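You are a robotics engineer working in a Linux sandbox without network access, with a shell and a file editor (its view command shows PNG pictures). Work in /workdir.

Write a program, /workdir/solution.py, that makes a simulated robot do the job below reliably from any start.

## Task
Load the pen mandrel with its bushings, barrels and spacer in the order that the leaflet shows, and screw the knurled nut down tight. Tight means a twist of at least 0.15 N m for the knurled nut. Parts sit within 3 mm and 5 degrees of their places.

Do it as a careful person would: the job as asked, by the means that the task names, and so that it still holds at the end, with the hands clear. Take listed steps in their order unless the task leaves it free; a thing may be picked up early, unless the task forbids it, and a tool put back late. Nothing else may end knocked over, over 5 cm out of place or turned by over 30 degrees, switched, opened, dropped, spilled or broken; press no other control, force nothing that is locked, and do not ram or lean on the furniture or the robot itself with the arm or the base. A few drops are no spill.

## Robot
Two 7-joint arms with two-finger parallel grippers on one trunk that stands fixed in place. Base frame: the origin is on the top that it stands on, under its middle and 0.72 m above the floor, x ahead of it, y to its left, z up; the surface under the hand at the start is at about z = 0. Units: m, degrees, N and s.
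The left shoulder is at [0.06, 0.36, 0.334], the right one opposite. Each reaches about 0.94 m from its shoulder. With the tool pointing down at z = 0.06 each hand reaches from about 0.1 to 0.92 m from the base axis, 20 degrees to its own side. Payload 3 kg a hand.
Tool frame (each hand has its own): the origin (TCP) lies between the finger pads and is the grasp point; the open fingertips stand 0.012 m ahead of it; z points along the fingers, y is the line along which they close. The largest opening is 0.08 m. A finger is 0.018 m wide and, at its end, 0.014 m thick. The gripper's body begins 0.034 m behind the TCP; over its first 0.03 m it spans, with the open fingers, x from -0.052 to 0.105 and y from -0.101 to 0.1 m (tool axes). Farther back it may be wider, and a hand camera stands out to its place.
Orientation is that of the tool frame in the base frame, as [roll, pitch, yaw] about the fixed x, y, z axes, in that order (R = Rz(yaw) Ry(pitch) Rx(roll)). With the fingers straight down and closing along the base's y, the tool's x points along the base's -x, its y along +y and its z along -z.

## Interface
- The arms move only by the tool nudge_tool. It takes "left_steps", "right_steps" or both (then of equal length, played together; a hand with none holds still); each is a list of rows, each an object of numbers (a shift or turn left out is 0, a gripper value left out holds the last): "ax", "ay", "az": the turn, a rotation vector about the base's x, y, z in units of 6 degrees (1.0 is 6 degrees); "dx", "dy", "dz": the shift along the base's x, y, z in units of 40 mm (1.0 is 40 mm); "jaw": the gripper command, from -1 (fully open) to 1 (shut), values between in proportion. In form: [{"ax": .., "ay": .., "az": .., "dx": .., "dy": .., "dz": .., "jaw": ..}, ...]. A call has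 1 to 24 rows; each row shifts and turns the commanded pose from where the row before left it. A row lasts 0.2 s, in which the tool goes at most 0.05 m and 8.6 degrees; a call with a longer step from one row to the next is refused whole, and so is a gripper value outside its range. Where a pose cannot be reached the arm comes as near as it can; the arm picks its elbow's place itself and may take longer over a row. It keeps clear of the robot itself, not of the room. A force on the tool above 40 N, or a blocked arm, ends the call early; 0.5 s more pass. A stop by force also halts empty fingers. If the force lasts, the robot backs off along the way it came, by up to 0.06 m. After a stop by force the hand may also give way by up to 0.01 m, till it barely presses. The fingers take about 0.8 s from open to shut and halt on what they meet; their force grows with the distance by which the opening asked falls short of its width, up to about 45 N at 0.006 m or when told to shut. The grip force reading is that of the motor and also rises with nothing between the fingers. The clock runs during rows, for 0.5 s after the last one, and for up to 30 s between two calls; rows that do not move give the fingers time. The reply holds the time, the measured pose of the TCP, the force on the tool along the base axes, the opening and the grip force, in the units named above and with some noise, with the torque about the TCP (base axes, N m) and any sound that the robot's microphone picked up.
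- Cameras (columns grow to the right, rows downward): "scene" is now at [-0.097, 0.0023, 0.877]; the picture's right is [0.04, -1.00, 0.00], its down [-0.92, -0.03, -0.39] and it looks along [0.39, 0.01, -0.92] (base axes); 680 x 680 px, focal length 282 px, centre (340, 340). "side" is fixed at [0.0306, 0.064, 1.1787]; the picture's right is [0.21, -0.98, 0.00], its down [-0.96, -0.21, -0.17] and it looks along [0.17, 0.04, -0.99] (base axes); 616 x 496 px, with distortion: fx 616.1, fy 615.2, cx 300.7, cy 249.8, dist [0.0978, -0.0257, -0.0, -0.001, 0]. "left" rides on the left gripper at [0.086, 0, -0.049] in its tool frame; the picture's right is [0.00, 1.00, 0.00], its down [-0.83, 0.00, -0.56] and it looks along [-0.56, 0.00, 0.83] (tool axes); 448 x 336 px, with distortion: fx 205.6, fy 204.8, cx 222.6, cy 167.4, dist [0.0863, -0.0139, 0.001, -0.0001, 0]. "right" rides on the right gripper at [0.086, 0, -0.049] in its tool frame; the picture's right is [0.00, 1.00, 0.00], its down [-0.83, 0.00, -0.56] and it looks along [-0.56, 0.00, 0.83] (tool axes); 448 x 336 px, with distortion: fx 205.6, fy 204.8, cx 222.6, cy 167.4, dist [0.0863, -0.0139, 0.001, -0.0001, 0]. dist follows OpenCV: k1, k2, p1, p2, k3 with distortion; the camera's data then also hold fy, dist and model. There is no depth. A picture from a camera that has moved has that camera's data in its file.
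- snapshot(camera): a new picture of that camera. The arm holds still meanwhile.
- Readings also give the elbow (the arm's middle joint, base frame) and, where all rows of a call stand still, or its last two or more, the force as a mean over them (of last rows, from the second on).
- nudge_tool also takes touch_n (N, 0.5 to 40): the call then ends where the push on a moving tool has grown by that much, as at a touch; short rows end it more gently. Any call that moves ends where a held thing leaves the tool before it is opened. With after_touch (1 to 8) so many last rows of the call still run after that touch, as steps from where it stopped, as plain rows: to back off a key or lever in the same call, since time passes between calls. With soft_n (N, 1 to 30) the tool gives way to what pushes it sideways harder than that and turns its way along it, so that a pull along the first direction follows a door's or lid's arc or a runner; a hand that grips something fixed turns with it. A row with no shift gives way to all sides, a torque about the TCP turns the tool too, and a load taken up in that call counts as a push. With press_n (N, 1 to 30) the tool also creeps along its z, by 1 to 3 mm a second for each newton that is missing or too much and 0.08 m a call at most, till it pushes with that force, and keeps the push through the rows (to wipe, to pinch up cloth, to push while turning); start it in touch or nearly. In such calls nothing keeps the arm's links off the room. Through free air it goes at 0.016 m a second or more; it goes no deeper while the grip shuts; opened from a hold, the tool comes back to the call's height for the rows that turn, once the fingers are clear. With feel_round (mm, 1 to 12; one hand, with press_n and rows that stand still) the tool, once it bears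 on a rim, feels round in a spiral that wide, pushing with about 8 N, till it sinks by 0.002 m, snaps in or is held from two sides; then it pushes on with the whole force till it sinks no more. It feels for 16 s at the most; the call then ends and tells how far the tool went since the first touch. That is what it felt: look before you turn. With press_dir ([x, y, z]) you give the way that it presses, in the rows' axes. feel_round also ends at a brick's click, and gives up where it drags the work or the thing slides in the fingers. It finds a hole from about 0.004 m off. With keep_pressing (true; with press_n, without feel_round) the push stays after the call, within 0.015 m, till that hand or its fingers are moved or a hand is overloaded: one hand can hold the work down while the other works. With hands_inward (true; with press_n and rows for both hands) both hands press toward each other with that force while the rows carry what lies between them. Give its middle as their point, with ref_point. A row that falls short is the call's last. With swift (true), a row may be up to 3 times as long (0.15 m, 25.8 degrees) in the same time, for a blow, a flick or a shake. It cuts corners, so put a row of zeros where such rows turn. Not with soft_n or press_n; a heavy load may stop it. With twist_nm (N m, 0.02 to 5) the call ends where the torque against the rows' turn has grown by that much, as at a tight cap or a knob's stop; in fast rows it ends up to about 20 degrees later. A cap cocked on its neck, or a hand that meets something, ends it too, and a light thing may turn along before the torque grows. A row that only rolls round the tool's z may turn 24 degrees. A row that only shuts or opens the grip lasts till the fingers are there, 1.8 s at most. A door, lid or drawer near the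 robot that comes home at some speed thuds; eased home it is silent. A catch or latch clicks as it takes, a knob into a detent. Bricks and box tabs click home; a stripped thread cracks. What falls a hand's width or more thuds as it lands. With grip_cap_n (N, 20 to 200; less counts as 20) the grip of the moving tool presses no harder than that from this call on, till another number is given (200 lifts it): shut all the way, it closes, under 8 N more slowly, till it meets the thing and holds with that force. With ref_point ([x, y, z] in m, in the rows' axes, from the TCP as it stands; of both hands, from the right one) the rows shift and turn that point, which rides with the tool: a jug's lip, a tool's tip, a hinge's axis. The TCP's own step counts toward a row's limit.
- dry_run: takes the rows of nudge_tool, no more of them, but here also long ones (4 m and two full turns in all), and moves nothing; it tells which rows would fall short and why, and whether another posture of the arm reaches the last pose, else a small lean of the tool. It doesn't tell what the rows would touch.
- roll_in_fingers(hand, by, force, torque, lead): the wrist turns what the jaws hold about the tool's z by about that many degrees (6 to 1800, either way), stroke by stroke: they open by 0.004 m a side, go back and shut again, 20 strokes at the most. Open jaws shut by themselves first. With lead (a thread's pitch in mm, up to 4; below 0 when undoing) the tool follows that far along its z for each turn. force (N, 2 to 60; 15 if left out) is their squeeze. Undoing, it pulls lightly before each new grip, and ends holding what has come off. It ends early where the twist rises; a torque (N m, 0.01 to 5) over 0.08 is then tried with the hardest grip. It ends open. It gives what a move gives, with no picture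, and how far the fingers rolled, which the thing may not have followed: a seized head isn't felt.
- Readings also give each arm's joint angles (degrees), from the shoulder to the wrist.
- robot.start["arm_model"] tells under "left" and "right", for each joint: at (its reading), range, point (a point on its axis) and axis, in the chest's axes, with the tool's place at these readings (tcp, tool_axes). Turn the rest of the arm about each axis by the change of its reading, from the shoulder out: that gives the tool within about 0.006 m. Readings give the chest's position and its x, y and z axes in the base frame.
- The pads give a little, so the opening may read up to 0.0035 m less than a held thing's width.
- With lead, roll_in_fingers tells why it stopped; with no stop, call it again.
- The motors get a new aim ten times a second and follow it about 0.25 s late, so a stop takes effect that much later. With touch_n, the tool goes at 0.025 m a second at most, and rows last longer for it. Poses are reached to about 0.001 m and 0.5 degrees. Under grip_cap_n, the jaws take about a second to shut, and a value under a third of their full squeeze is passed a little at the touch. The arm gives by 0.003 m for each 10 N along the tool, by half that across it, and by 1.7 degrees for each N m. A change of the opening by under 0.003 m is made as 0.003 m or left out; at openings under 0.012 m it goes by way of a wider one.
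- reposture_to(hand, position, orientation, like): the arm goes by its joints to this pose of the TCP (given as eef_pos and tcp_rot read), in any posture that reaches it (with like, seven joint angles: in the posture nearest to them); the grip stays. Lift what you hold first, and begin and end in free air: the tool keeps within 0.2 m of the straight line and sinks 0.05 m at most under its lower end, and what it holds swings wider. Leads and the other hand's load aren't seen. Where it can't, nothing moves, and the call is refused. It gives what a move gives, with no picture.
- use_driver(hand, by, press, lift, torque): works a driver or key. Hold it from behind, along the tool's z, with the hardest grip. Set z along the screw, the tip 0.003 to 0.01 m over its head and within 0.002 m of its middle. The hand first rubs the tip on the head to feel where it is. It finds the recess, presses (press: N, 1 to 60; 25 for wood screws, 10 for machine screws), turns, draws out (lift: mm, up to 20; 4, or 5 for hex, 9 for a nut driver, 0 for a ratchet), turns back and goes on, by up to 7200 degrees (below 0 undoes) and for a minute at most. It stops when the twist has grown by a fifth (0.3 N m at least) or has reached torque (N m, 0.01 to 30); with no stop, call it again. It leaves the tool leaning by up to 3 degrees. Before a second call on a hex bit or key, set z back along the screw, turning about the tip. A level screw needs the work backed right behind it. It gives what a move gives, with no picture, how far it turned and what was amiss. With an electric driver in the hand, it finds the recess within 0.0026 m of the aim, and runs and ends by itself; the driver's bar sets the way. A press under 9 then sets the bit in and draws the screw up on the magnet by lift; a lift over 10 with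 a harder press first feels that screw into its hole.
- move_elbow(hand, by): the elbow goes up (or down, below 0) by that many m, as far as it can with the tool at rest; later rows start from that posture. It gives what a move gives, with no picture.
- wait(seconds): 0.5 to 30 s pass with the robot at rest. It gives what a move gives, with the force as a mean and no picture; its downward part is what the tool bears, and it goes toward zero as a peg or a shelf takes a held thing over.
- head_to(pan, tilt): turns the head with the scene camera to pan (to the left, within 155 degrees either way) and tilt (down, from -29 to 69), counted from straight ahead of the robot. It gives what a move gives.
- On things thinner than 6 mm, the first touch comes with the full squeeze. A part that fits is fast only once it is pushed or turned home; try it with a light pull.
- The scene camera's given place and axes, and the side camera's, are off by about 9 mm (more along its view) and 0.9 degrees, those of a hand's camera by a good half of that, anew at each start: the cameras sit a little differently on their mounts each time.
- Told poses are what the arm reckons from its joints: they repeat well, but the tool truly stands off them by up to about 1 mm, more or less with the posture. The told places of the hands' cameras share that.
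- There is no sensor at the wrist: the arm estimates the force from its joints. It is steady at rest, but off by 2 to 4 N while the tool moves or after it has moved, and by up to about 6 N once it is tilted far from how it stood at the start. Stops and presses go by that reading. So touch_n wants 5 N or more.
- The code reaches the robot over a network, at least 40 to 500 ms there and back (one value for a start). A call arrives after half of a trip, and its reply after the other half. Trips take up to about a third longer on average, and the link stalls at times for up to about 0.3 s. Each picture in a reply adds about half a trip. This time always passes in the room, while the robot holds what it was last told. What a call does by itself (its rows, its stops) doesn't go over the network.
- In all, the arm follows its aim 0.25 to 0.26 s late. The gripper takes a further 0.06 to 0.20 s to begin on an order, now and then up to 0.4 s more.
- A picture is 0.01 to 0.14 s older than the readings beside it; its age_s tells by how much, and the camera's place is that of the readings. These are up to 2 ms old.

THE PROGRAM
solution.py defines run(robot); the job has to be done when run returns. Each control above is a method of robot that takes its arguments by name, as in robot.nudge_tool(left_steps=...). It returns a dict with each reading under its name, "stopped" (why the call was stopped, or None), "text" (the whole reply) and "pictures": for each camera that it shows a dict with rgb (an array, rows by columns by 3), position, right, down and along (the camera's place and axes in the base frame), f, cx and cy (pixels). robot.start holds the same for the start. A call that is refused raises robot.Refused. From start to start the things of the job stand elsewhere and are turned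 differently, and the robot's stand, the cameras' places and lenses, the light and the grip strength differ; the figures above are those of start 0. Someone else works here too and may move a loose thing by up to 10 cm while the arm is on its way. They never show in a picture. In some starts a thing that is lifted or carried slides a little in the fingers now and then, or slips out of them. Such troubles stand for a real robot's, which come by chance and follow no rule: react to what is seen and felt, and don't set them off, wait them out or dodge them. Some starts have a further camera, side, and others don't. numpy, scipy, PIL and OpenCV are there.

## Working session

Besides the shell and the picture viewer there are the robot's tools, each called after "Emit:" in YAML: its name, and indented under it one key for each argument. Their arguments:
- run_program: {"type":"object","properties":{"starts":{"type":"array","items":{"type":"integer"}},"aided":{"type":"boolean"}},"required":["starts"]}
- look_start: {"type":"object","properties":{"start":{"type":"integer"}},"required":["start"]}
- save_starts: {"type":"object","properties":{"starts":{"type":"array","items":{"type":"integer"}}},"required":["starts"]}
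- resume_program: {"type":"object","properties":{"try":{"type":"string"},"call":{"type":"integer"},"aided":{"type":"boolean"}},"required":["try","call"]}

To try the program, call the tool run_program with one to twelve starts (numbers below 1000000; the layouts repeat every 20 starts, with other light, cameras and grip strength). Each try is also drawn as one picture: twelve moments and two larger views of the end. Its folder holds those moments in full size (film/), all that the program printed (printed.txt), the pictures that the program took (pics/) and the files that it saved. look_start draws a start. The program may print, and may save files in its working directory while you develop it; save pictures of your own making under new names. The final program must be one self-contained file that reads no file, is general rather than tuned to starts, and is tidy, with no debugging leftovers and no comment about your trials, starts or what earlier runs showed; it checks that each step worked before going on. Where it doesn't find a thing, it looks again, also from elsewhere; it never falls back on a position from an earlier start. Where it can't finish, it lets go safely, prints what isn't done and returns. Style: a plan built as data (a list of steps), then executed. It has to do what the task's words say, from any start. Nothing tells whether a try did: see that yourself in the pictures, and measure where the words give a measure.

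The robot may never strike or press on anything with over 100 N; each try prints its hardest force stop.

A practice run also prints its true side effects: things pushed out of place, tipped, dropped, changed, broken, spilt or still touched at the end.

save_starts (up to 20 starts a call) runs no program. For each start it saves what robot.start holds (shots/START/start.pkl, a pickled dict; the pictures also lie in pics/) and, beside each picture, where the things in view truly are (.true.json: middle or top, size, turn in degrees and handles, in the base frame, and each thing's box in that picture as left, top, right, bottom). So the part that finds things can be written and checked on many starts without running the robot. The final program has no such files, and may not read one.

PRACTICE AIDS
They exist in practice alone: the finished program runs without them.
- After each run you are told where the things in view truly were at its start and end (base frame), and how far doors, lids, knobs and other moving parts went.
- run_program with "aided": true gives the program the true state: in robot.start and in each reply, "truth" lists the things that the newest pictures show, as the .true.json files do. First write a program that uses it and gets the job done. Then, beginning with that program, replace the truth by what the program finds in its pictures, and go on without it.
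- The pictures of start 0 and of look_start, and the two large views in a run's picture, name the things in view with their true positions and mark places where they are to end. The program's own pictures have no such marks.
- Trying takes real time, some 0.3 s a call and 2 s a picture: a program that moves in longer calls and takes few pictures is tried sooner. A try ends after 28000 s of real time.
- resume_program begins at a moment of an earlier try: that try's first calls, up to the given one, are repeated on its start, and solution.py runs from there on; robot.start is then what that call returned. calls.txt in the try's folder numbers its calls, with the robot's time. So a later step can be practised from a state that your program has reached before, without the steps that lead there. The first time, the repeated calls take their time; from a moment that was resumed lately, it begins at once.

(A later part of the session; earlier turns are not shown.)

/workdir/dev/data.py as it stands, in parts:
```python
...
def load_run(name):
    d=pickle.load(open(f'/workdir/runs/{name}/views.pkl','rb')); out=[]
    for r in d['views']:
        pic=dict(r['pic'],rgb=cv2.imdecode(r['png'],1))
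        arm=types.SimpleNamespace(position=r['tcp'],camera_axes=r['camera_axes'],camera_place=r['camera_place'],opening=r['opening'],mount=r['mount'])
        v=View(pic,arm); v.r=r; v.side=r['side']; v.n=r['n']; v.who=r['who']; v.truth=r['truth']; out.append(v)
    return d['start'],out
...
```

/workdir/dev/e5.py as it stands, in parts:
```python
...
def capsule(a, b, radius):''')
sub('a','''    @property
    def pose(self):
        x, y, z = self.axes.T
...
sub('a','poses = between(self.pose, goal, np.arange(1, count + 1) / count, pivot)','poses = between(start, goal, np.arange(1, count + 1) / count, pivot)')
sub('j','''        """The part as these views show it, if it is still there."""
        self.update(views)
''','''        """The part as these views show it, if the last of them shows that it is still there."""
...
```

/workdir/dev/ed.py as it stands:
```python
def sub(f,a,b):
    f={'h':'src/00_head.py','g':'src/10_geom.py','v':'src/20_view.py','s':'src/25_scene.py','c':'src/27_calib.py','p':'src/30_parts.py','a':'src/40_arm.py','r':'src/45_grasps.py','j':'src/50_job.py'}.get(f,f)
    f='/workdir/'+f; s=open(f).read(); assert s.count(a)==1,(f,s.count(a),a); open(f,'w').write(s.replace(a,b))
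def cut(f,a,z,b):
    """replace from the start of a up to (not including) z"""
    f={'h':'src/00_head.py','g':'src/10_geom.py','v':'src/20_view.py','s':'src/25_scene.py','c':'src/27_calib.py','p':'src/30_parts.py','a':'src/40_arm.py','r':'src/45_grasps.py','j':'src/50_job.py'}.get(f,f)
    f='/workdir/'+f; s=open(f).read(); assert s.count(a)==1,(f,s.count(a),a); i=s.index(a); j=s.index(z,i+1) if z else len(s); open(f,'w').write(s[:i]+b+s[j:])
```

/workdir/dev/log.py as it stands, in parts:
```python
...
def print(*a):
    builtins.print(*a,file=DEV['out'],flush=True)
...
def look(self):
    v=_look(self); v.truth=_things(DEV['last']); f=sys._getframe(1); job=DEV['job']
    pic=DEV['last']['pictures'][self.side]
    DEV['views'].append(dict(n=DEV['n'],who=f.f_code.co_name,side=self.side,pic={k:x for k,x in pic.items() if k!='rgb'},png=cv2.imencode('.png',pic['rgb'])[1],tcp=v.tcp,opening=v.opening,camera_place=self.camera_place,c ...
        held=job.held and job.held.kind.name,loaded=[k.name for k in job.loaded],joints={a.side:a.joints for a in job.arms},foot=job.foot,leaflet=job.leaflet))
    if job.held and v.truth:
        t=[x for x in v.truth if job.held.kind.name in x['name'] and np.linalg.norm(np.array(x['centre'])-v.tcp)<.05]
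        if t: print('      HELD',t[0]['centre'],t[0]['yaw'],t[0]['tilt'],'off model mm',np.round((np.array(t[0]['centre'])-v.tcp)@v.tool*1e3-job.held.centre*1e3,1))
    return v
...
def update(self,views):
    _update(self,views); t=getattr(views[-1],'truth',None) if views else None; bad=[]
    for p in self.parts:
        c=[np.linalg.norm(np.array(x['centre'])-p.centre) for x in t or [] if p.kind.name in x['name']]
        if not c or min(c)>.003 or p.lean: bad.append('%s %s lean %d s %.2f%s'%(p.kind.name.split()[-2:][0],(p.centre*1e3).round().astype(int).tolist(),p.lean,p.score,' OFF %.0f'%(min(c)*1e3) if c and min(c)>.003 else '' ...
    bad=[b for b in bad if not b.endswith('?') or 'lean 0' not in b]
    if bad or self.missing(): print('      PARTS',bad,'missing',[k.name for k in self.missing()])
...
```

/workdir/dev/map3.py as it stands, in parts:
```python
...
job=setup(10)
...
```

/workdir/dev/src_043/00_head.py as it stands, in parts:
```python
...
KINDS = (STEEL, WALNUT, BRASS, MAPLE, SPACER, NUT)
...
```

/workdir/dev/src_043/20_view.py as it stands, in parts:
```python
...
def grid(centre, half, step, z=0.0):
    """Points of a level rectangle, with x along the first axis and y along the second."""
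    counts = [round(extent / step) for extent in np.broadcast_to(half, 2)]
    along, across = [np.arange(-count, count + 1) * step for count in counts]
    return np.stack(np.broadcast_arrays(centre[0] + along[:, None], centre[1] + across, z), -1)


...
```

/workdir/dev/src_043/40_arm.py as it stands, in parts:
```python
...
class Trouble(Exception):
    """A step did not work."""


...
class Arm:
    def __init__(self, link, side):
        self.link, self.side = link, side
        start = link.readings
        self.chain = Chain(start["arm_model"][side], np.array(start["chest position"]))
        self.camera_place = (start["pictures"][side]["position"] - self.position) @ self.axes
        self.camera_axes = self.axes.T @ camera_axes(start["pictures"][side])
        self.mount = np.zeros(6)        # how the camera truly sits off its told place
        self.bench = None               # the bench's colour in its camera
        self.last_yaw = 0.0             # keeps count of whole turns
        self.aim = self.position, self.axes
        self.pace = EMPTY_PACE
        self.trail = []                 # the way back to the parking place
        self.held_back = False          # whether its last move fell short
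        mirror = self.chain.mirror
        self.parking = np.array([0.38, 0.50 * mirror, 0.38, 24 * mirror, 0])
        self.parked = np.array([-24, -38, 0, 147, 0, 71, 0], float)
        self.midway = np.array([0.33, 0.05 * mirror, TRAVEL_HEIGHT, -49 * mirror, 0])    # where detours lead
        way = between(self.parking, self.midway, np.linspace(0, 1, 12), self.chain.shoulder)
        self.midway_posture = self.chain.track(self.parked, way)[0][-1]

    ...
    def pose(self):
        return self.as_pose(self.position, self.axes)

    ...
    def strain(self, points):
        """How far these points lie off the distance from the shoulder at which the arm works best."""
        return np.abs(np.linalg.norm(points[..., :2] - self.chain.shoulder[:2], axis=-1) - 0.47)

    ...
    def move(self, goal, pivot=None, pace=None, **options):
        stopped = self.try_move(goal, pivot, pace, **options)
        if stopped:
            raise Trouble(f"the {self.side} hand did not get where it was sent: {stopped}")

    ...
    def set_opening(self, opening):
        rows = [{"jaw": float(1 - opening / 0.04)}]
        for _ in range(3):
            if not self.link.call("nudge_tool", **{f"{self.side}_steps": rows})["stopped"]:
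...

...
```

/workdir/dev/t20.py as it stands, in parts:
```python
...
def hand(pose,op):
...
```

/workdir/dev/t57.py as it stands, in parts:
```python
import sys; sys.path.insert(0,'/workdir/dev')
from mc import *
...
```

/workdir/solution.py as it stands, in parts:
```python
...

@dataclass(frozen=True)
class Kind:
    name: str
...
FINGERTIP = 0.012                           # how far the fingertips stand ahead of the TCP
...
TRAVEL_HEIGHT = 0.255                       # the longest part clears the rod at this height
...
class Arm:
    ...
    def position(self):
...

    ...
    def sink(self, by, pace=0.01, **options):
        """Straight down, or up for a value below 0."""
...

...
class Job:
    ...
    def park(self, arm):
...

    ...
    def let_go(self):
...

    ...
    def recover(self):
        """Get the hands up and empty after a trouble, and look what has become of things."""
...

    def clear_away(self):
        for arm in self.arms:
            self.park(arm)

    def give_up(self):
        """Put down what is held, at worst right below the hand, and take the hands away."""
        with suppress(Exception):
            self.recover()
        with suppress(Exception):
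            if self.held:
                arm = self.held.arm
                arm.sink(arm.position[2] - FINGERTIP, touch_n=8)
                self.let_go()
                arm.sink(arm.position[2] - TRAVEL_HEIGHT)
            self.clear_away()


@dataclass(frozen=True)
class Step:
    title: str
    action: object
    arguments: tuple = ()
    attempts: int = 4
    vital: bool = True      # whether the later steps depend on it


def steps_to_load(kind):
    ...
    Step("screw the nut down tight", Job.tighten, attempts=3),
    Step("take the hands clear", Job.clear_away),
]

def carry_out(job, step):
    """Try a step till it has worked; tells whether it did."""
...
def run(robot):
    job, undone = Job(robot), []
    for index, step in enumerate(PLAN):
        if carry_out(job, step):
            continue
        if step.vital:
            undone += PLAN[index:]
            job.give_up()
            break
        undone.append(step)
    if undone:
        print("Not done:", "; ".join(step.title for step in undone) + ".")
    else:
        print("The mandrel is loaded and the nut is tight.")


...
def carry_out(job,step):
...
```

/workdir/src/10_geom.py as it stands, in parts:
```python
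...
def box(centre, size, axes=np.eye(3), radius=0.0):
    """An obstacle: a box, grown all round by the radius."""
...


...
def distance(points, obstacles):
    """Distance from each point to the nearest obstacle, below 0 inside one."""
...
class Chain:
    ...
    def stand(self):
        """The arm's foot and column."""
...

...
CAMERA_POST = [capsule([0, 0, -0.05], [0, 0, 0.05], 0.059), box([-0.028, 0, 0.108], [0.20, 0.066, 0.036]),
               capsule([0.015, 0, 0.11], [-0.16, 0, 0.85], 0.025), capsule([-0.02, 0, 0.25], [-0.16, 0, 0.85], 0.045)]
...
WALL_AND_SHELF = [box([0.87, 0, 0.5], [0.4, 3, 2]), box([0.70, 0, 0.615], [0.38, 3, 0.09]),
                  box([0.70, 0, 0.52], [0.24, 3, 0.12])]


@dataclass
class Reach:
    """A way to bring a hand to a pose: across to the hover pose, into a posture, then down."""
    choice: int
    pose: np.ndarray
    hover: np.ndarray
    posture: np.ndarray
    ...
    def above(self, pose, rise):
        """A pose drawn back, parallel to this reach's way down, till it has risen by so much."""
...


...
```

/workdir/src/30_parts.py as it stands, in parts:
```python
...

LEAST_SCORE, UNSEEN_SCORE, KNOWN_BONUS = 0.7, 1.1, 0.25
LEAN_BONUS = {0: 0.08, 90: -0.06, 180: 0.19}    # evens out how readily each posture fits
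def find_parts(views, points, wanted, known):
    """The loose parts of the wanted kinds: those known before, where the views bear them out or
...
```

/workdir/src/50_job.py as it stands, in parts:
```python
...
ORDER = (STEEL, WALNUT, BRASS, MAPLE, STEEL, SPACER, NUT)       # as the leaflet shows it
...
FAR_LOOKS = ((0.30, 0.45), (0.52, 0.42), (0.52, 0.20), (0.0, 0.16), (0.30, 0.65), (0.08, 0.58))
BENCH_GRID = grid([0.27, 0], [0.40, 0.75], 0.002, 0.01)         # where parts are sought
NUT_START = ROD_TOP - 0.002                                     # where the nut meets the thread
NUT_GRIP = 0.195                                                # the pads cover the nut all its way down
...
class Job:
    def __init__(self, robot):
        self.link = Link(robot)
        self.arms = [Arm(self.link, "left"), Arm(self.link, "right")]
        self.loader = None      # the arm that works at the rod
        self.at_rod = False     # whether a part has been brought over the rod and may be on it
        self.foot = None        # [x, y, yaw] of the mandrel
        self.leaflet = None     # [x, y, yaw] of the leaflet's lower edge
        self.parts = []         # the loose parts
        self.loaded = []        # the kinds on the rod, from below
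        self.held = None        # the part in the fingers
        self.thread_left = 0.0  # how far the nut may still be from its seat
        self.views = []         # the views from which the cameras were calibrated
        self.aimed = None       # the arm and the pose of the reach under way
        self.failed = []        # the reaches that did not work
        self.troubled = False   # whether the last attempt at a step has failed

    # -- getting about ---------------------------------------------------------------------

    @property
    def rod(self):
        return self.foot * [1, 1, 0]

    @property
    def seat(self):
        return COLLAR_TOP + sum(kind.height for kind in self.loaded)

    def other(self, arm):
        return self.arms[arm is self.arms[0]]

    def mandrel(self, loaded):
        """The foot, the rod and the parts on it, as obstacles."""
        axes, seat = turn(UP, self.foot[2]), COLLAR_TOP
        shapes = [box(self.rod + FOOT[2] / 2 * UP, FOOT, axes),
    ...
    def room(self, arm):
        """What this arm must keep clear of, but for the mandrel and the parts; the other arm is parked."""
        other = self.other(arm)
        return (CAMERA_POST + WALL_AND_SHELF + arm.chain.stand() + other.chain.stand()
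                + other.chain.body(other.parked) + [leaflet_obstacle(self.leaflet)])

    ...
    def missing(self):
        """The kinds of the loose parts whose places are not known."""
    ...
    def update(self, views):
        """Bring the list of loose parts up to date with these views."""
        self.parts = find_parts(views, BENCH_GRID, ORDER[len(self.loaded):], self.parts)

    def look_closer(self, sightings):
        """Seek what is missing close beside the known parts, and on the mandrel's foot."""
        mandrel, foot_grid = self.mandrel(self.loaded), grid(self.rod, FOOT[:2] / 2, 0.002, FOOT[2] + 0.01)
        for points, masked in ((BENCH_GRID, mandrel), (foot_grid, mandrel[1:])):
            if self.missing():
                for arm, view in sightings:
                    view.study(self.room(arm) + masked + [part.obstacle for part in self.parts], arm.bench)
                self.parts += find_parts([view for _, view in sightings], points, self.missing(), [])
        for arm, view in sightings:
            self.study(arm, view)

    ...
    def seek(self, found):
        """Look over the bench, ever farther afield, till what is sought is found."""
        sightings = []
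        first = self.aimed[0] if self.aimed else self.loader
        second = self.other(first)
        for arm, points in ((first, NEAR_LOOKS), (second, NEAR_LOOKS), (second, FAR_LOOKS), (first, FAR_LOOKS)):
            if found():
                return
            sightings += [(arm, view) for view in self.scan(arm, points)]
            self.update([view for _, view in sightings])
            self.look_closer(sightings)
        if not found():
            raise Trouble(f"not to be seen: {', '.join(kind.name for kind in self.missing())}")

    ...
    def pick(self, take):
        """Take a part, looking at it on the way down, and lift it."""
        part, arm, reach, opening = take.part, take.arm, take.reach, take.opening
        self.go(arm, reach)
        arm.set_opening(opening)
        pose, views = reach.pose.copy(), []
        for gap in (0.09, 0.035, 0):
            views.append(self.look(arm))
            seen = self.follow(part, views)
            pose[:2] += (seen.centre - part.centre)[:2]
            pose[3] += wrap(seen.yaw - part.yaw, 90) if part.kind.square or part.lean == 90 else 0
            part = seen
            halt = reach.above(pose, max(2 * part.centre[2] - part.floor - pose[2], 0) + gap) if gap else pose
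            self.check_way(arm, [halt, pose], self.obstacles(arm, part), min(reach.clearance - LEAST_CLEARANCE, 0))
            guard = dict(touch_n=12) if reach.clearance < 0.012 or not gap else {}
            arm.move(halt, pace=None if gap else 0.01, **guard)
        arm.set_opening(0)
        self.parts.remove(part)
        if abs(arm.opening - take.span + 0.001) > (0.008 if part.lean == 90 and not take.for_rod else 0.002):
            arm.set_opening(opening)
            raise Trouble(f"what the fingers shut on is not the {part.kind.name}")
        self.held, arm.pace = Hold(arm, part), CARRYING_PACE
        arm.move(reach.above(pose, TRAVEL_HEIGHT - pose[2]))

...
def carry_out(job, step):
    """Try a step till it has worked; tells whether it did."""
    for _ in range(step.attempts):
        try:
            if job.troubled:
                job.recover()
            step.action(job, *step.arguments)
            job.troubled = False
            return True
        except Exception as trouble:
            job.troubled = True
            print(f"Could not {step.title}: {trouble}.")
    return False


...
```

```bash
cd /workdir && cp -r src dev/src_047 && cat > /tmp/e.py <<'E'
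import sys; sys.path.insert(0,'/workdir/dev')
from ed import *
sub('g','''                  box([0.70, 0, 0.52], [0.24, 3, 0.12])]
''','''                  box([0.70, 0, 0.52], [0.24, 3, 0.12])]
BENCH_WIDTH = 1.21


def beside_bench(middle):
    """The railing to the left of a bench whose middle is at this y, and what lies on the next bench to its right."""
    return [box([0.2, middle + BENCH_WIDTH / 2 + 0.06, 0], [3, 0.11, 0.43]),
            box([0.2, middle - BENCH_WIDTH / 2 - 0.5, 0], [3, 1.0, 0.08])]
''')
sub('j','''BENCH_GRID = grid([0.27, 0], [0.40, 0.75], 0.002, 0.01)         # where parts are sought
''','')
sub('j','''        self.failed = []        # the reaches that did not work
''','''        self.failed = []        # the reaches that did not work
        self.mirages = []       # parts that were sighted where the fingers then found nothing
''')
sub('j','''    def other(self, arm):
''','''    @property
    def bench_grid(self):
        """Where parts are sought; the mandrel stands in the middle of the bench's width."""
        return grid([0.27, self.rod[1]], [0.40, BENCH_WIDTH / 2 - 0.02], 0.002, 0.01)

    def other(self, arm):
''')
sub('j','''        return (CAMERA_POST + WALL_AND_SHELF + arm.chain.stand() + other.chain.stand()
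''','''        return (CAMERA_POST + WALL_AND_SHELF + beside_bench(self.rod[1]) + arm.chain.stand() + other.chain.stand()
''')
sub('j','''        views = []
        for x, y in points:
            poses = np.array([[x, y * arm.chain.mirror, 0, yaw, tilt]
                              for yaw in range(-240, 241, 30) for tilt in (30, 20, 10, 0)], float)
''','''        views, limits = [], self.rod[1] + np.array([-0.4, 0.4]) * BENCH_WIDTH
        for x, y in points:
            poses = np.array([[x, np.clip(y * arm.chain.mirror, *limits), 0, yaw, tilt]
                              for yaw in range(-240, 241, 30) for tilt in (30, 20, 10, 0)])
''')
sub('j','find_parts(views, BENCH_GRID, ORDER','find_parts(views, self.bench_grid, ORDER')
sub('j','((BENCH_GRID, mandrel), (foot_grid','((self.bench_grid, mandrel), (foot_grid')
sub('j','''                self.parts += find_parts([view for _, view in sightings], points, self.missing(), [])
''','''                self.parts += [part for part in find_parts([view for _, view in sightings], points, self.missing(), [])
                               if part.score > SURE_SCORE or distance(part.centre, self.mirages) > 0]
''')
sub('j','''        self.mirages = []       # parts that were sighted where the fingers then found nothing
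''','''        self.mirages = []       # the places where a part was sighted but the fingers found none
''')
sub('p','LEAST_SCORE, UNSEEN_SCORE, KNOWN_BONUS = 0.7, 1.1, 0.25','LEAST_SCORE, SURE_SCORE, UNSEEN_SCORE, KNOWN_BONUS = 0.7, 1.0, 1.1, 0.25')
sub('j','''            raise Trouble(f"not to be seen: {','''[:-1]+'''\'''' if False else '''            raise Trouble(f"not to be seen: ''','''            raise Lost(f"not to be seen: ''')
sub('a','''    """A step did not work."""

''','''    """A step did not work."""


class Lost(Trouble):
    """A search of the whole bench has not found a part."""

''')
sub('j','''            guard = dict(touch_n=12) if reach.clearance < 0.012 or not gap else {}
            arm.move(halt, pace=None if gap else 0.01, **guard)
''','''            arm.move(halt, pace=None if gap else 0.01, touch_n=12)
''')
sub('j','''            arm.set_opening(opening)
            raise Trouble(f"what the fingers shut on is not the {part.kind.name}")
''','''            self.mirages.append(part.obstacle)
            arm.set_opening(opening)
            raise Trouble(f"what the fingers shut on is not the {part.kind.name}")
''')
sub('j','''        arm.move(reach.above(reach.pose, 0.035))
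''','''        arm.move(reach.above(reach.pose, 0.08))
        arm.move(reach.above(reach.pose, 0.035), touch_n=12)
''')
sub('j','''    """Try a step till it has worked; tells whether it did."""
    for _ in range(step.attempts):
''','''    """Try a step till it has worked, or three searches have been in vain; tells whether it did."""
    searches = 0
    for _ in range(step.attempts):
''')
sub('j','''            print(f"Could not {step.title}: {trouble}.")
''','''            print(f"Could not {step.title}: {trouble}.")
            searches += isinstance(trouble, Lost)
            if searches == 3:
                break
''')
E
python /tmp/e.py && diff -r dev/src_047 src; cat dev/mk.sh; cat dev/sim.py | head -40; cat dev/t11.py
```

```text
diff -r dev/src_047/10_geom.py src/10_geom.py
204a205,211
> BENCH_WIDTH = 1.21
> 
> 
> def beside_bench(middle):
>     """The railing to the left of a bench whose middle is at this y, and what lies on the next bench to its right."""
>     return [box([0.2, middle + BENCH_WIDTH / 2 + 0.06, 0], [3, 0.11, 0.43]),
>             box([0.2, middle - BENCH_WIDTH / 2 - 0.5, 0], [3, 1.0, 0.08])]
diff -r dev/src_047/30_parts.py src/30_parts.py
178c178
< LEAST_SCORE, UNSEEN_SCORE, KNOWN_BONUS = 0.7, 1.1, 0.25
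---
> LEAST_SCORE, SURE_SCORE, UNSEEN_SCORE, KNOWN_BONUS = 0.7, 1.0, 1.1, 0.25
diff -r dev/src_047/40_arm.py src/40_arm.py
13a14,17
> class Lost(Trouble):
>     """A search of the whole bench has not found a part."""
> 
> 
diff -r dev/src_047/50_job.py src/50_job.py
11d10
< BENCH_GRID = grid([0.27, 0], [0.40, 0.75], 0.002, 0.01)         # where parts are sought
37a37
>         self.mirages = []       # the places where a part was sighted but the fingers found none
49a50,54
>     @property
>     def bench_grid(self):
>         """Where parts are sought; the mandrel stands in the middle of the bench's width."""
>         return grid([0.27, self.rod[1]], [0.40, BENCH_WIDTH / 2 - 0.02], 0.002, 0.01)
> 
67c72
<         return (CAMERA_POST + WALL_AND_SHELF + arm.chain.stand() + other.chain.stand()
---
>         return (CAMERA_POST + WALL_AND_SHELF + beside_bench(self.rod[1]) + arm.chain.stand() + other.chain.stand()
187c192
<         views = []
---
>         views, limits = [], self.rod[1] + np.array([-0.4, 0.4]) * BENCH_WIDTH
189,190c194,195
<             poses = np.array([[x, y * arm.chain.mirror, 0, yaw, tilt]
<                               for yaw in range(-240, 241, 30) for tilt in (30, 20, 10, 0)], float)
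---
>             poses = np.array([[x, np.clip(y * arm.chain.mirror, *limits), 0, yaw, tilt]
>                               for yaw in range(-240, 241, 30) for tilt in (30, 20, 10, 0)])
206c211
<         self.parts = find_parts(views, BENCH_GRID, ORDER[len(self.loaded):], self.parts)
---
>         self.parts = find_parts(views, self.bench_grid, ORDER[len(self.loaded):], self.parts)
211c216
<         for points, masked in ((BENCH_GRID, mandrel), (foot_grid, mandrel[1:])):
---
>         for points, masked in ((self.bench_grid, mandrel), (foot_grid, mandrel[1:])):
215c220,221
<                 self.parts += find_parts([view for _, view in sightings], points, self.missing(), [])
---
>                 self.parts += [part for part in find_parts([view for _, view in sightings], points, self.missing(), [])
>                                if part.score > SURE_SCORE or distance(part.centre, self.mirages) > 0]
236c242
<             raise Trouble(f"not to be seen: {', '.join(kind.name for kind in self.missing())}")
---
>             raise Lost(f"not to be seen: {', '.join(kind.name for kind in self.missing())}")
287,288c293
<             guard = dict(touch_n=12) if reach.clearance < 0.012 or not gap else {}
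<             arm.move(halt, pace=None if gap else 0.01, **guard)
---
>             arm.move(halt, pace=None if gap else 0.01, touch_n=12)
291a297
>             self.mirages.append(part.obstacle)
346c352,353
<         arm.move(reach.above(reach.pose, 0.035))
---
>         arm.move(reach.above(reach.pose, 0.08))
>         arm.move(reach.above(reach.pose, 0.035), touch_n=12)
636c643,644
<     """Try a step till it has worked; tells whether it did."""
---
>     """Try a step till it has worked, or three searches have been in vain; tells whether it did."""
>     searches = 0
646a655,657
>             searches += isinstance(trouble, Lost)
>             if searches == 3:
>                 break
#!/bin/bash
cd /workdir; cat src/*.py "$@" > solution.py && python -c "import solution" && python -m pyflakes solution.py 2>/dev/null | head
from data import *
class FakeRobot:
    class Refused(Exception): pass
    def __init__(s,n): s.start=pickle.load(open(f'/workdir/shots/{n%40}/start.pkl','rb'))
def put(job,arm,joints):
    joints=np.array(joints,float)
    tcp,tool,_,_=arm.chain.forward(joints); r=dict(job.link.readings)
    r[arm.side+'_eef_pos']=tcp; r[arm.side+'_tcp_rot']=Rotation.from_matrix(tool).as_euler('xyz',degrees=True); r[arm.side+'_joint angles']=joints
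    job.link.readings=r; arm.last_yaw=(joints[0]+joints[2]-joints[6])*(1 if arm.side=='right' else -1); arm.last_yaw=arm.pose[3]
def job_at(name,n):
    st,V=load_run(name); v=[v for v in V if v.n<=n][-1]; s=int(name.split('start')[1])
    job=Job(FakeRobot(s)); job.foot,job.leaflet=v.r['foot'],v.r['leaflet']
    for a in job.arms: put(job,a,v.r['joints'][a.side])
    job.loader=min(job.arms,key=lambda arm: abs(np.linalg.norm((job.rod-arm.chain.shoulder)[:2])-0.48))
    job.loaded=[[k for k in KINDS if k.name==x][0] for x in v.r['loaded']]
    return job,V,v
def nearest(centres,radii,obs):
    g=np.array([distance(centres,[o])-radii for o in obs]); i=np.unravel_index(g.argmin(),g.shape); return 'gap %.1f mm obstacle %d %s sphere %s'%(g.min()*1e3,i[0],obs[i[0]][0],i[1:])
from sim import *
import json
"""planner-only walk through a layout"""
def setup(s):
    job=Job(FakeRobot(s)); T=json.load(open(f'shots/{s}/pics/000_scene.true.json'))['things']
    job.foot=np.array({4:[.2,.1,0],5:[.2,.1,0],1:[.2,0,0],3:[.2,0,0],14:[.2,0,0],15:[.2,-.05,0]}.get(s%20,[.25,.15,0]))
    allT=[t for k in (s%20,s%20+20) for f in glob.glob(f'shots/{k}/pics/*.true.json') for t in json.load(open(f))['things']]
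    L=[x for x in allT if 'leaflet' in x['name']]; L=L[0] if L else dict(centre=[.594,.052,0] if s==0 else [.56,.15,0],yaw=-93)
    job.leaflet=np.r_[(np.array(L['centre'])-heading(L['yaw']+90)*.0945)[:2],L['yaw']+90]
    P=[]
    for p in true_parts(allT):
        if not any(np.linalg.norm(p.centre-q.centre)<.01 for q in P): P.append(p)
    job.parts=P
    job.loader=min(job.arms,key=lambda arm: abs(np.linalg.norm((job.rod-arm.chain.shoulder)[:2])-0.48))
    for a in job.arms: put(job,a,a.parked)
    return job
if __name__=='__main__':
  def short(k): return k.name.split()[-2 if k.square else 0][:5]
  def txt(t): return '%s%s%d/t%d/g%d'%('' if t.for_rod else '*',t.arm.side[0],t.reach.merit,t.reach.pose[4],t.reach.clearance*1e3) if t else 'NONE'
  for s in map(int,sys.argv[1:]):
    job=setup(s); out=[]; t0=time.time(); state={}
    def pick(t): job.parts.remove(t.part); state['t']=t; out.append(short(t.part.kind)+':'+txt(t))
    def put_down(tilt):
        t=state['t']; sp=job.free_spots(t.arm); out.append('->%s(%d)'%(sp[0][:2].round(2),len(sp))); job.parts.append(Part(t.part.kind,sp[0]+t.part.kind.height/2*UP,20))
    job.pick,job.put_down,job.carry_to_rod,job.seek=pick,put_down,lambda tilt:True,lambda f:None
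    job.make_room(); out.append('|')
    for k in ORDER:
        try: job.fetch(k)
        except Trouble as e: out.append('!!!'+str(e)); job.parts=[p for p in job.parts if p.kind is not k]
        job.loaded.append(k)
    print(s,job.loader.side,' '.join(out),'%ds'%(time.time()-t0),flush=True)
```

```bash
cd /workdir && cat > /tmp/e.py <<'E'
import sys; sys.path.insert(0,'/workdir/dev')
from ed import *
sub('j','''            self.mirages.append(part.obstacle)
''','''            if arm.opening < 0.003:
                self.mirages.append(part.obstacle)
''')
E
python /tmp/e.py; ls dev | tr '\n' ' '; sed -n 285,296p runs/047_start135/calls.txt | cut -c1-150; cat > dev/mkresume.py <<'E'
"""mkresume.py run call step_title : writes dev/x_resume.py, a shim that rebuilds the job's state"""
from data import *
name,n,title=sys.argv[1],int(sys.argv[2]),sys.argv[3]
st,V=load_run(name); v=[v for v in V if v.n<=n][-1]
arms={}
for side in ('left','right'):
    w=[x for x in V if x.side==side and x.n<=n][-1]
    arms[side]=dict(camera_place=w.r['camera_place'].tolist(),camera_axes=w.r['camera_axes'].tolist(),mount=w.r['mount'].tolist())
S=dict(arm_model=st['arm_model'],chest=list(map(float,st['chest position'])),arms=arms,foot=v.r['foot'].tolist(),leaflet=v.r['leaflet'].tolist(),loaded=v.r['loaded'],title=title)
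open('/workdir/dev/x_resume.py','w').write('''
STATE=%r
_init2=Job.__init__
def init2(self,robot):
    s=dict(robot.start,arm_model=STATE['arm_model']); s['chest position']=STATE['chest']
    s['pictures']={k:dict(position=np.zeros(3),right=[1,0,0],down=[0,1,0],along=[0,0,1]) for k in ('left','right')}
    robot.start.update(s); _init2(self,robot)
    for a in self.arms:
        for k,x in STATE['arms'][a.side].items(): setattr(a,k,np.array(x))
        j=a.joints; a.last_yaw=(j[0]+j[2]-j[6])*(1 if a.side=='right' else -1); a.last_yaw=a.pose[3]
        if np.linalg.norm(a.position-a.parking[:3])>.02: a.trail.append([a.pose,a.joints,None])
    self.foot,self.leaflet=np.array(STATE['foot']),np.array(STATE['leaflet'])
    self.loader=min(self.arms,key=lambda arm: arm.strain(self.rod))
    self.loaded=[[k for k in KINDS if k.name==x][0] for x in STATE['loaded']]
Job.__init__=init2
PLAN=PLAN[[s.title for s in PLAN].index(STATE['title']):]
'''%S)
E
cd dev && python mkresume.py 047_start135 293 "start the nut on the thread" && cd .. && dev/mk.sh dev/log.py dev/x_resume.py
```

```text
aid.py base.py bases.pkl c1.py cal.py cal2.py cam.py ckpt.py collect.py d1.py d2.py d3.py d4.py d5.py data.py dryB.pkl dryS.pkl dryT.pkl e1.py e2.py e3.py e4.py e5.py ed.py feas.py feas2.py feas3.py findbase.py geo.py held.pkl held_scores.pkl kin.py leaf.py log.py m0.png m1.png map.py map2.py map3.py mc mc.py mk.sh montage.py mount0_left.npy mount0_right.npy mount1_left.npy mount1_right.npy mounts.pkl nutR.npy nuts.pkl p1.py probe.pkl probe1.py probe2.py probe3.py probe4.py probe5.py reg.py rodlook.py show.py sim.py solution_043.py src_043 src_047 sum.py t1.py t10.py t11.py t12.py t13.py t14.py t15.py t16.py t17.py t18.py t19.py t2.py t20.py t21.py t22.py t23.py t24.py t25.py t26.py t27.py t28.py t29.py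 t3.py t30.py t31.py t32.py t33.py t34.py t35.py t36.py t37.py t38.py t39.py t4.py t40.py t41.py t42.py t5.py t50.py t51.py t52.py t53.py t54.py t55.py t56.py t57.py t6.py t60.py t7.py t8.py t9.py tw.py v1.py v2.py v3.py v4.py v5.py v6.py x1.py x2.py x_swing.py yaw.py yaw2.py 285 615.5 s nudge_tool
286 618.8 s nudge_tool
287 627.4 s nudge_tool
288 629.2 s reposture_to
289 630.6 s nudge_tool
290 633.4 s wait
291 634.7 s nudge_tool
292 636.2 s nudge_tool
293 636.5 s snapshot
294 640.5 s nudge_tool
295 642.3 s nudge_tool
296 642.7 s snapshot
```

Emit:
resume_program:
  try: "047_start135"
  call: 293
  aided: true

```text
start 135: the program ran to its end; ended at 1231 s after 277 calls; force stops 0; side effects: none; picture: runs/048_start135/film.png
truly, at the start (base frame, m): steel bushing middle [0.238, -0.156, 0.007], turned -74.0 degrees; long walnut barrel middle [0.232, -0.212, 0.027], turned 143.0 degrees; brass bushing middle [0.264, 0.018, 0.006], turned -20.0 degrees; short maple barrel middle [0.196, 0.113, 0.021], turned -102.0 degrees; steel bushing middle [0.17, 0.063, 0.007], turned -162.0 degrees; mandrel spacer middle [0.293, -0.167, 0.006], turned 166.0 degrees; knurled nut middle [0.325, -0.302, 0.007], turned -72.0 degrees; pen mandrel leaflet middle [0.548, -0.023, 0.133], turned -89.0 degrees
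truly, at the end (base frame, m): steel bushing middle [0.2, -0.05, 0.161], turned -117.0 degrees; long walnut barrel middle [0.2, -0.05, 0.074], turned -178.0 degrees; brass bushing middle [0.2, -0.05, 0.107], turned 68.0 degrees; short maple barrel middle [0.2, -0.05, 0.133], turned -178.0 degrees; steel bushing middle [0.2, -0.05, 0.041], turned -95.0 degrees; mandrel spacer middle [0.2, -0.05, 0.174], turned 129.0 degrees; knurled nut middle [0.055, -0.003, 0.012], turned -109.0 degrees; ash turning square middle [0.605, -0.27, 0.62], turned -85.0 degrees
Not done: start the nut on the thread; screw the nut down tight; take the hands clear.
```

```bash
cd /workdir && python dev/sum.py 048_start135 | cut -c1-200
```

```text
20 PARTS ['knurled [242, -88, 32] lean 90 s 0.77 OFF 206'] missing []
22 PARTS ['knurled [242, -88, 32] lean 90 s 0.77 OFF 206'] missing []
24 PARTS ['knurled [242, -88, 32] lean 90 s 0.77 OFF 206'] missing []
28 Could not start the nut on the thread: what the fingers shut on is not the knurled nut.
108 Could not start the nut on the thread: not to be seen: knurled nut.
190 Could not start the nut on the thread: not to be seen: knurled nut.
271 Could not start the nut on the thread: not to be seen: knurled nut.
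277 Not done: start the nut on the thread; screw the nut down tight; take the hands clear.
277 real s 400
```

```bash
cd /workdir && cat > /tmp/e.py <<'E'
import sys; sys.path.insert(0,'/workdir/dev')
from ed import *
cut('j','''    def clear_away(self):''','''@dataclass(frozen=True)
class Step''','''    def give_up(self):
        """Let go after a step has failed for good: put down what is held, at worst right below the hand."""
        self.troubled = False
        with suppress(Exception):
            self.recover()
        with suppress(Exception):
            if self.held:
                arm = self.held.arm
                arm.sink(arm.position[2] - FINGERTIP, touch_n=8)
                self.let_go()
                arm.sink(arm.position[2] - TRAVEL_HEIGHT)

    def clear_away(self):
        for arm in self.arms:
            self.park(arm)


''')
sub('j','''    vital: bool = True      # whether the later steps depend on it
''','''    vital: bool = True      # whether the later steps depend on it
    always: bool = False    # whether it is taken even after a vital step has failed
''')
sub('j','''Job.clear_away),
''','''Job.clear_away, always=True),
''')
cut('j','''    for index, step in enumerate(PLAN):''','''    if undone:
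''','''    for step in PLAN:
        if any(missed.vital for missed in undone) and not step.always:
            undone.append(step)
        elif not carry_out(job, step):
            undone.append(step)
            job.give_up()
''')
E
python /tmp/e.py && dev/mk.sh && tail -75 solution.py && awk 'length>120' solution.py | wc -l; cat src/25_scene.py src/27_calib.py
```

```text
        self.troubled = False
        with suppress(Exception):
            self.recover()
        with suppress(Exception):
            if self.held:
                arm = self.held.arm
                arm.sink(arm.position[2] - FINGERTIP, touch_n=8)
                self.let_go()
                arm.sink(arm.position[2] - TRAVEL_HEIGHT)

    def clear_away(self):
        for arm in self.arms:
            self.park(arm)


@dataclass(frozen=True)
class Step:
    title: str
    action: object
    arguments: tuple = ()
    attempts: int = 4
    vital: bool = True      # whether the later steps depend on it
    always: bool = False    # whether it is taken even after a vital step has failed


def steps_to_load(kind):
    yield Step(f"load the {kind.name}", Job.load, (kind,), attempts=30)
    if kind.square:
        yield Step(f"square the {kind.name}", Job.square_up, (kind,), attempts=3, vital=False)


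PLAN = [
    Step("park the arms", Job.park_both),
    Step("find the mandrel and the leaflet", Job.find_mandrel),
    Step("calibrate the hands' cameras", Job.calibrate),
    Step("find the parts", Job.find_all),
    Step("make room round the rod", Job.make_room, attempts=30),
    *[step for kind in ORDER[:-1] for step in steps_to_load(kind)],
    Step("start the nut on the thread", Job.start_nut, attempts=30),
    Step("screw the nut down tight", Job.tighten, attempts=3),
    Step("take the hands clear", Job.clear_away, always=True),
]


def carry_out(job, step):
    """Try a step till it has worked, or three searches have been in vain; tells whether it did."""
    searches = 0
    for _ in range(step.attempts):
        try:
            if job.troubled:
                job.recover()
            step.action(job, *step.arguments)
            job.troubled = False
            return True
        except Exception as trouble:
            job.troubled = True
            print(f"Could not {step.title}: {trouble}.")
            searches += isinstance(trouble, Lost)
            if searches == 3:
                break
    return False


def run(robot):
    job, undone = Job(robot), []
    for step in PLAN:
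        if any(missed.vital for missed in undone) and not step.always:
            undone.append(step)
        elif not carry_out(job, step):
            undone.append(step)
            job.give_up()
    if undone:
        print("Not done:", "; ".join(step.title for step in undone) + ".")
    else:
        print("The mandrel is loaded and the nut is tight.")
0


# ------------------------------------------------------------------------------------------
# Finding the mandrel and the leaflet
# ------------------------------------------------------------------------------------------

def frame(width, length, inset, count=12):
    """Points round a rectangle about the origin, that far inside its edges."""
    along = np.linspace(-0.45, 0.45, count)
    return np.concatenate([np.c_[0 * along + side * (width / 2 - inset), along * length] for side in (1, -1)]
                          + [np.c_[along * width, 0 * along + side * (length / 2 - inset)] for side in (1, -1)])


def standing_out(view, image, inside, outside):
    """How much higher the image is at the inside points than at the outside ones."""
    inner, outer = view.project(inside), view.project(outside)
    step = sample(image, inner) - sample(image, outer)
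    return np.mean(step * view.shows(inner) * view.shows(outer), -1)


def placed(points, places):
    """Points of a thing's own frame in the base frame, for each place [x, y, yaw] of the thing."""
    return points @ np.swapaxes(turn(UP, places[..., 2]), -1, -2) + places[..., None, :] * [1, 1, 0]


def find_foot(view, start=(0.27, 0.0, 0.0), steps=(0.01, 0.01, 15), counts=(22, 45, 6)):
    """The rough place [x, y, yaw] of the mandrel's foot, a wooden slab on the green bench."""
    bench = grid(start, 0.18, 0.01)
    bench = np.median(sample(view.redness, view.project(bench[view.sees(bench)])))
    wood = cv2.GaussianBlur(np.clip((view.redness - bench) / 0.4, 0, 1), (0, 0), 1)
    rings = [np.pad(frame(*FOOT[:2], inset * steps[0], 6), ((0, 0), (0, 1)), constant_values=FOOT[2])
             for inset in (1.2, -1.4)]
    place, score = search(lambda places: standing_out(view, wood, *[placed(ring, places) for ring in rings]),
                          start, steps, counts, 4)
    return place if score > 0.5 else None


def find_leaflet(views, start=(0.47, 0.0, 0.0), steps=(0.012, 0.015, 4), counts=(10, 32, 7)):
    """The place [x, y, yaw] of the lower edge of the leaflet, a white card that leans back."""
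    slope = turn([0, 1, 0], LEAFLET_LEAN)
    rings = [(frame(LEAFLET_LENGTH, LEAFLET_WIDTH, inset) + [LEAFLET_LENGTH / 2, 0]) @ slope.T[[2, 1]]
             for inset in (0.006, -0.006)]
    unprinted = [cv2.morphologyEx(view.rgb.min(2), cv2.MORPH_CLOSE, np.ones((5, 5))) for view in views]
    whites = [cv2.GaussianBlur(np.log(image + 8), (0, 0), 1) for image in unprinted]
    place, score = search(lambda places: sum(standing_out(view, white, *[placed(ring, places) for ring in rings])
                                             for view, white in zip(views, whites)), start, steps, counts)
    return place if score > 0.25 else None


def leaflet_obstacle(place):
    axes = turn(UP, place[2]) @ turn([0, 1, 0], LEAFLET_LEAN)
    centre = place * [1, 1, 0] + axes @ [0.06, 0, LEAFLET_LENGTH / 2]
    return box(centre, [0.12, LEAFLET_WIDTH, LEAFLET_LENGTH], axes, 0.004)


# ------------------------------------------------------------------------------------------
# Calibration: where a hand's camera sits, from its finger pads and the mandrel's foot
# ------------------------------------------------------------------------------------------

PAD_FRONT, PAD_TOP = 0.0088, -0.0062                # a pad's faces, in the tool frame
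PAD_FRONT_WIDTH, PAD_TOP_WIDTH = 0.0095, 0.0080


def pad_edges(view):
    """The edges between the dark pads and the light fingers, as pairs of end points."""
    front, top = view.opening / 2 + PAD_FRONT_WIDTH, view.opening / 2 + PAD_TOP_WIDTH
    edges = np.array([[[PAD_FRONT, front, 0.006], [PAD_FRONT, front, -0.004]],
                      [[0.006, top, PAD_TOP], [-0.006, top, PAD_TOP]]])
    return view.tcp + np.concatenate([edges[:, ::-1], edges * [1, -1, 1]]) @ view.tool.T


def foot_edges(place):
    """The upper edges of the foot, as pairs of end points."""
    corners = placed(np.array([[1, 1, 2], [-1, 1, 2], [-1, -1, 2], [1, -1, 2]]) * FOOT / 2, place)
    following = np.roll(corners, -1, 0)
    return np.stack([0.92 * corners + 0.08 * following, 0.08 * corners + 0.92 * following], 1)


def along_edges(view, edges):
    """Pixels along each edge, and the way to its right in the picture."""
    fractions = np.linspace(0, 1, 10)[:, None]
    pixels = view.project(edges[..., :1, :] * (1 - fractions) + edges[..., 1:, :] * fractions)
    onward = np.gradient(pixels, axis=-2)
    return pixels, onward[..., ::-1] * [-1, 1] / (np.linalg.norm(onward, axis=-1, keepdims=True) + 1e-9)


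def snap(view, image, edges, reach):
    """Where the image falls most steeply across each edge: pixels, their normals and the drop there."""
    pixels, normals = along_edges(view, edges)
    offsets = np.arange(-reach, reach + 0.01, 0.1)
    profiles = sample(image, pixels[..., None, :] + offsets[:, None] * normals[..., None, :])
    slopes = -10 * gaussian_filter1d(uniform_filter1d(profiles, 3, 1, mode="nearest"), 6, order=1, mode="nearest")
    best = offsets[slopes.argmax(-1)]
    drop = slopes.max(-1) * view.shows(pixels) * (np.abs(best) < reach - 0.3)
    return pixels + best[..., None] * normals, normals, drop


def fit_camera(views, foot):
    """The mount of the camera that took these views, and the foot's place; None if they don't fit."""
    def pads_stand_out(shifts):
        total = 0
        for view in views:
            pixels, normals = along_edges(view, pad_edges(view) - (shifts @ view.axes.T)[:, None, None])
            sides = [sample(-view.light, pixels + step * normals) for step in (-8, -2.5, 2.5)]
            total = total + np.minimum(np.minimum(sides[0], sides[1]) - sides[2], 0.8).mean((1, 2))
        return total

    def misses(values):
        result = [values[3:6] * 60]
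        for view, (pads, sides) in zip(views, found):
            view.remount(values[:6])
            for edges, (pixels, normals, weights) in ((pad_edges(view), pads), (foot_edges(values[6:]), sides)):
                result.append((np.sum((along_edges(view, edges)[0] - pixels) * normals, -1) * weights).ravel())
        return np.concatenate(result)

    for view in views:
        view.remount(np.zeros(6))
    mount = np.r_[search(pads_stand_out, np.zeros(3), [0.002] * 3, [8] * 3)[0], 0, 0, 0]
    places = [find_foot(view.remount(mount), foot, [0.005, 0.005, 6], [12, 12, 3]) for view in views]
    if sum(place is not None for place in places) < 3:
        return None
    views, places = zip(*[(view, place) for view, place in zip(views, places) if place is not None])
    values = np.r_[mount, np.median(places, axis=0)]
    for reach in (5, 3, 2, 2):
        found = []
        for view in views:
            view.remount(values[:6])
            edges = foot_edges(values[6:])
            outline = np.cross(edges[:, 1] - edges[:, 0], view.place - edges[:, 0])[:, 2] > 0
            outline &= view.sees(edges).all(1)
            *pads, pad_drop = snap(view, -view.light, pad_edges(view), reach)
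            *sides, side_drop = snap(view, view.redness, edges, reach)
            found.append([(*pads, 0.4 * (pad_drop > 0.1)), (*sides, (side_drop > 0.05) & outline[:, None])])
        fit = least_squares(misses, values, loss="soft_l1", f_scale=0.3, x_scale=[1e-3] * 8 + [0.3])
        values = fit.x
    misfit = np.abs(fit.fun[fit.fun != 0])
    return (values[:6], values[6:]) if len(misfit) > 120 and np.median(misfit) < 0.3 else None
```

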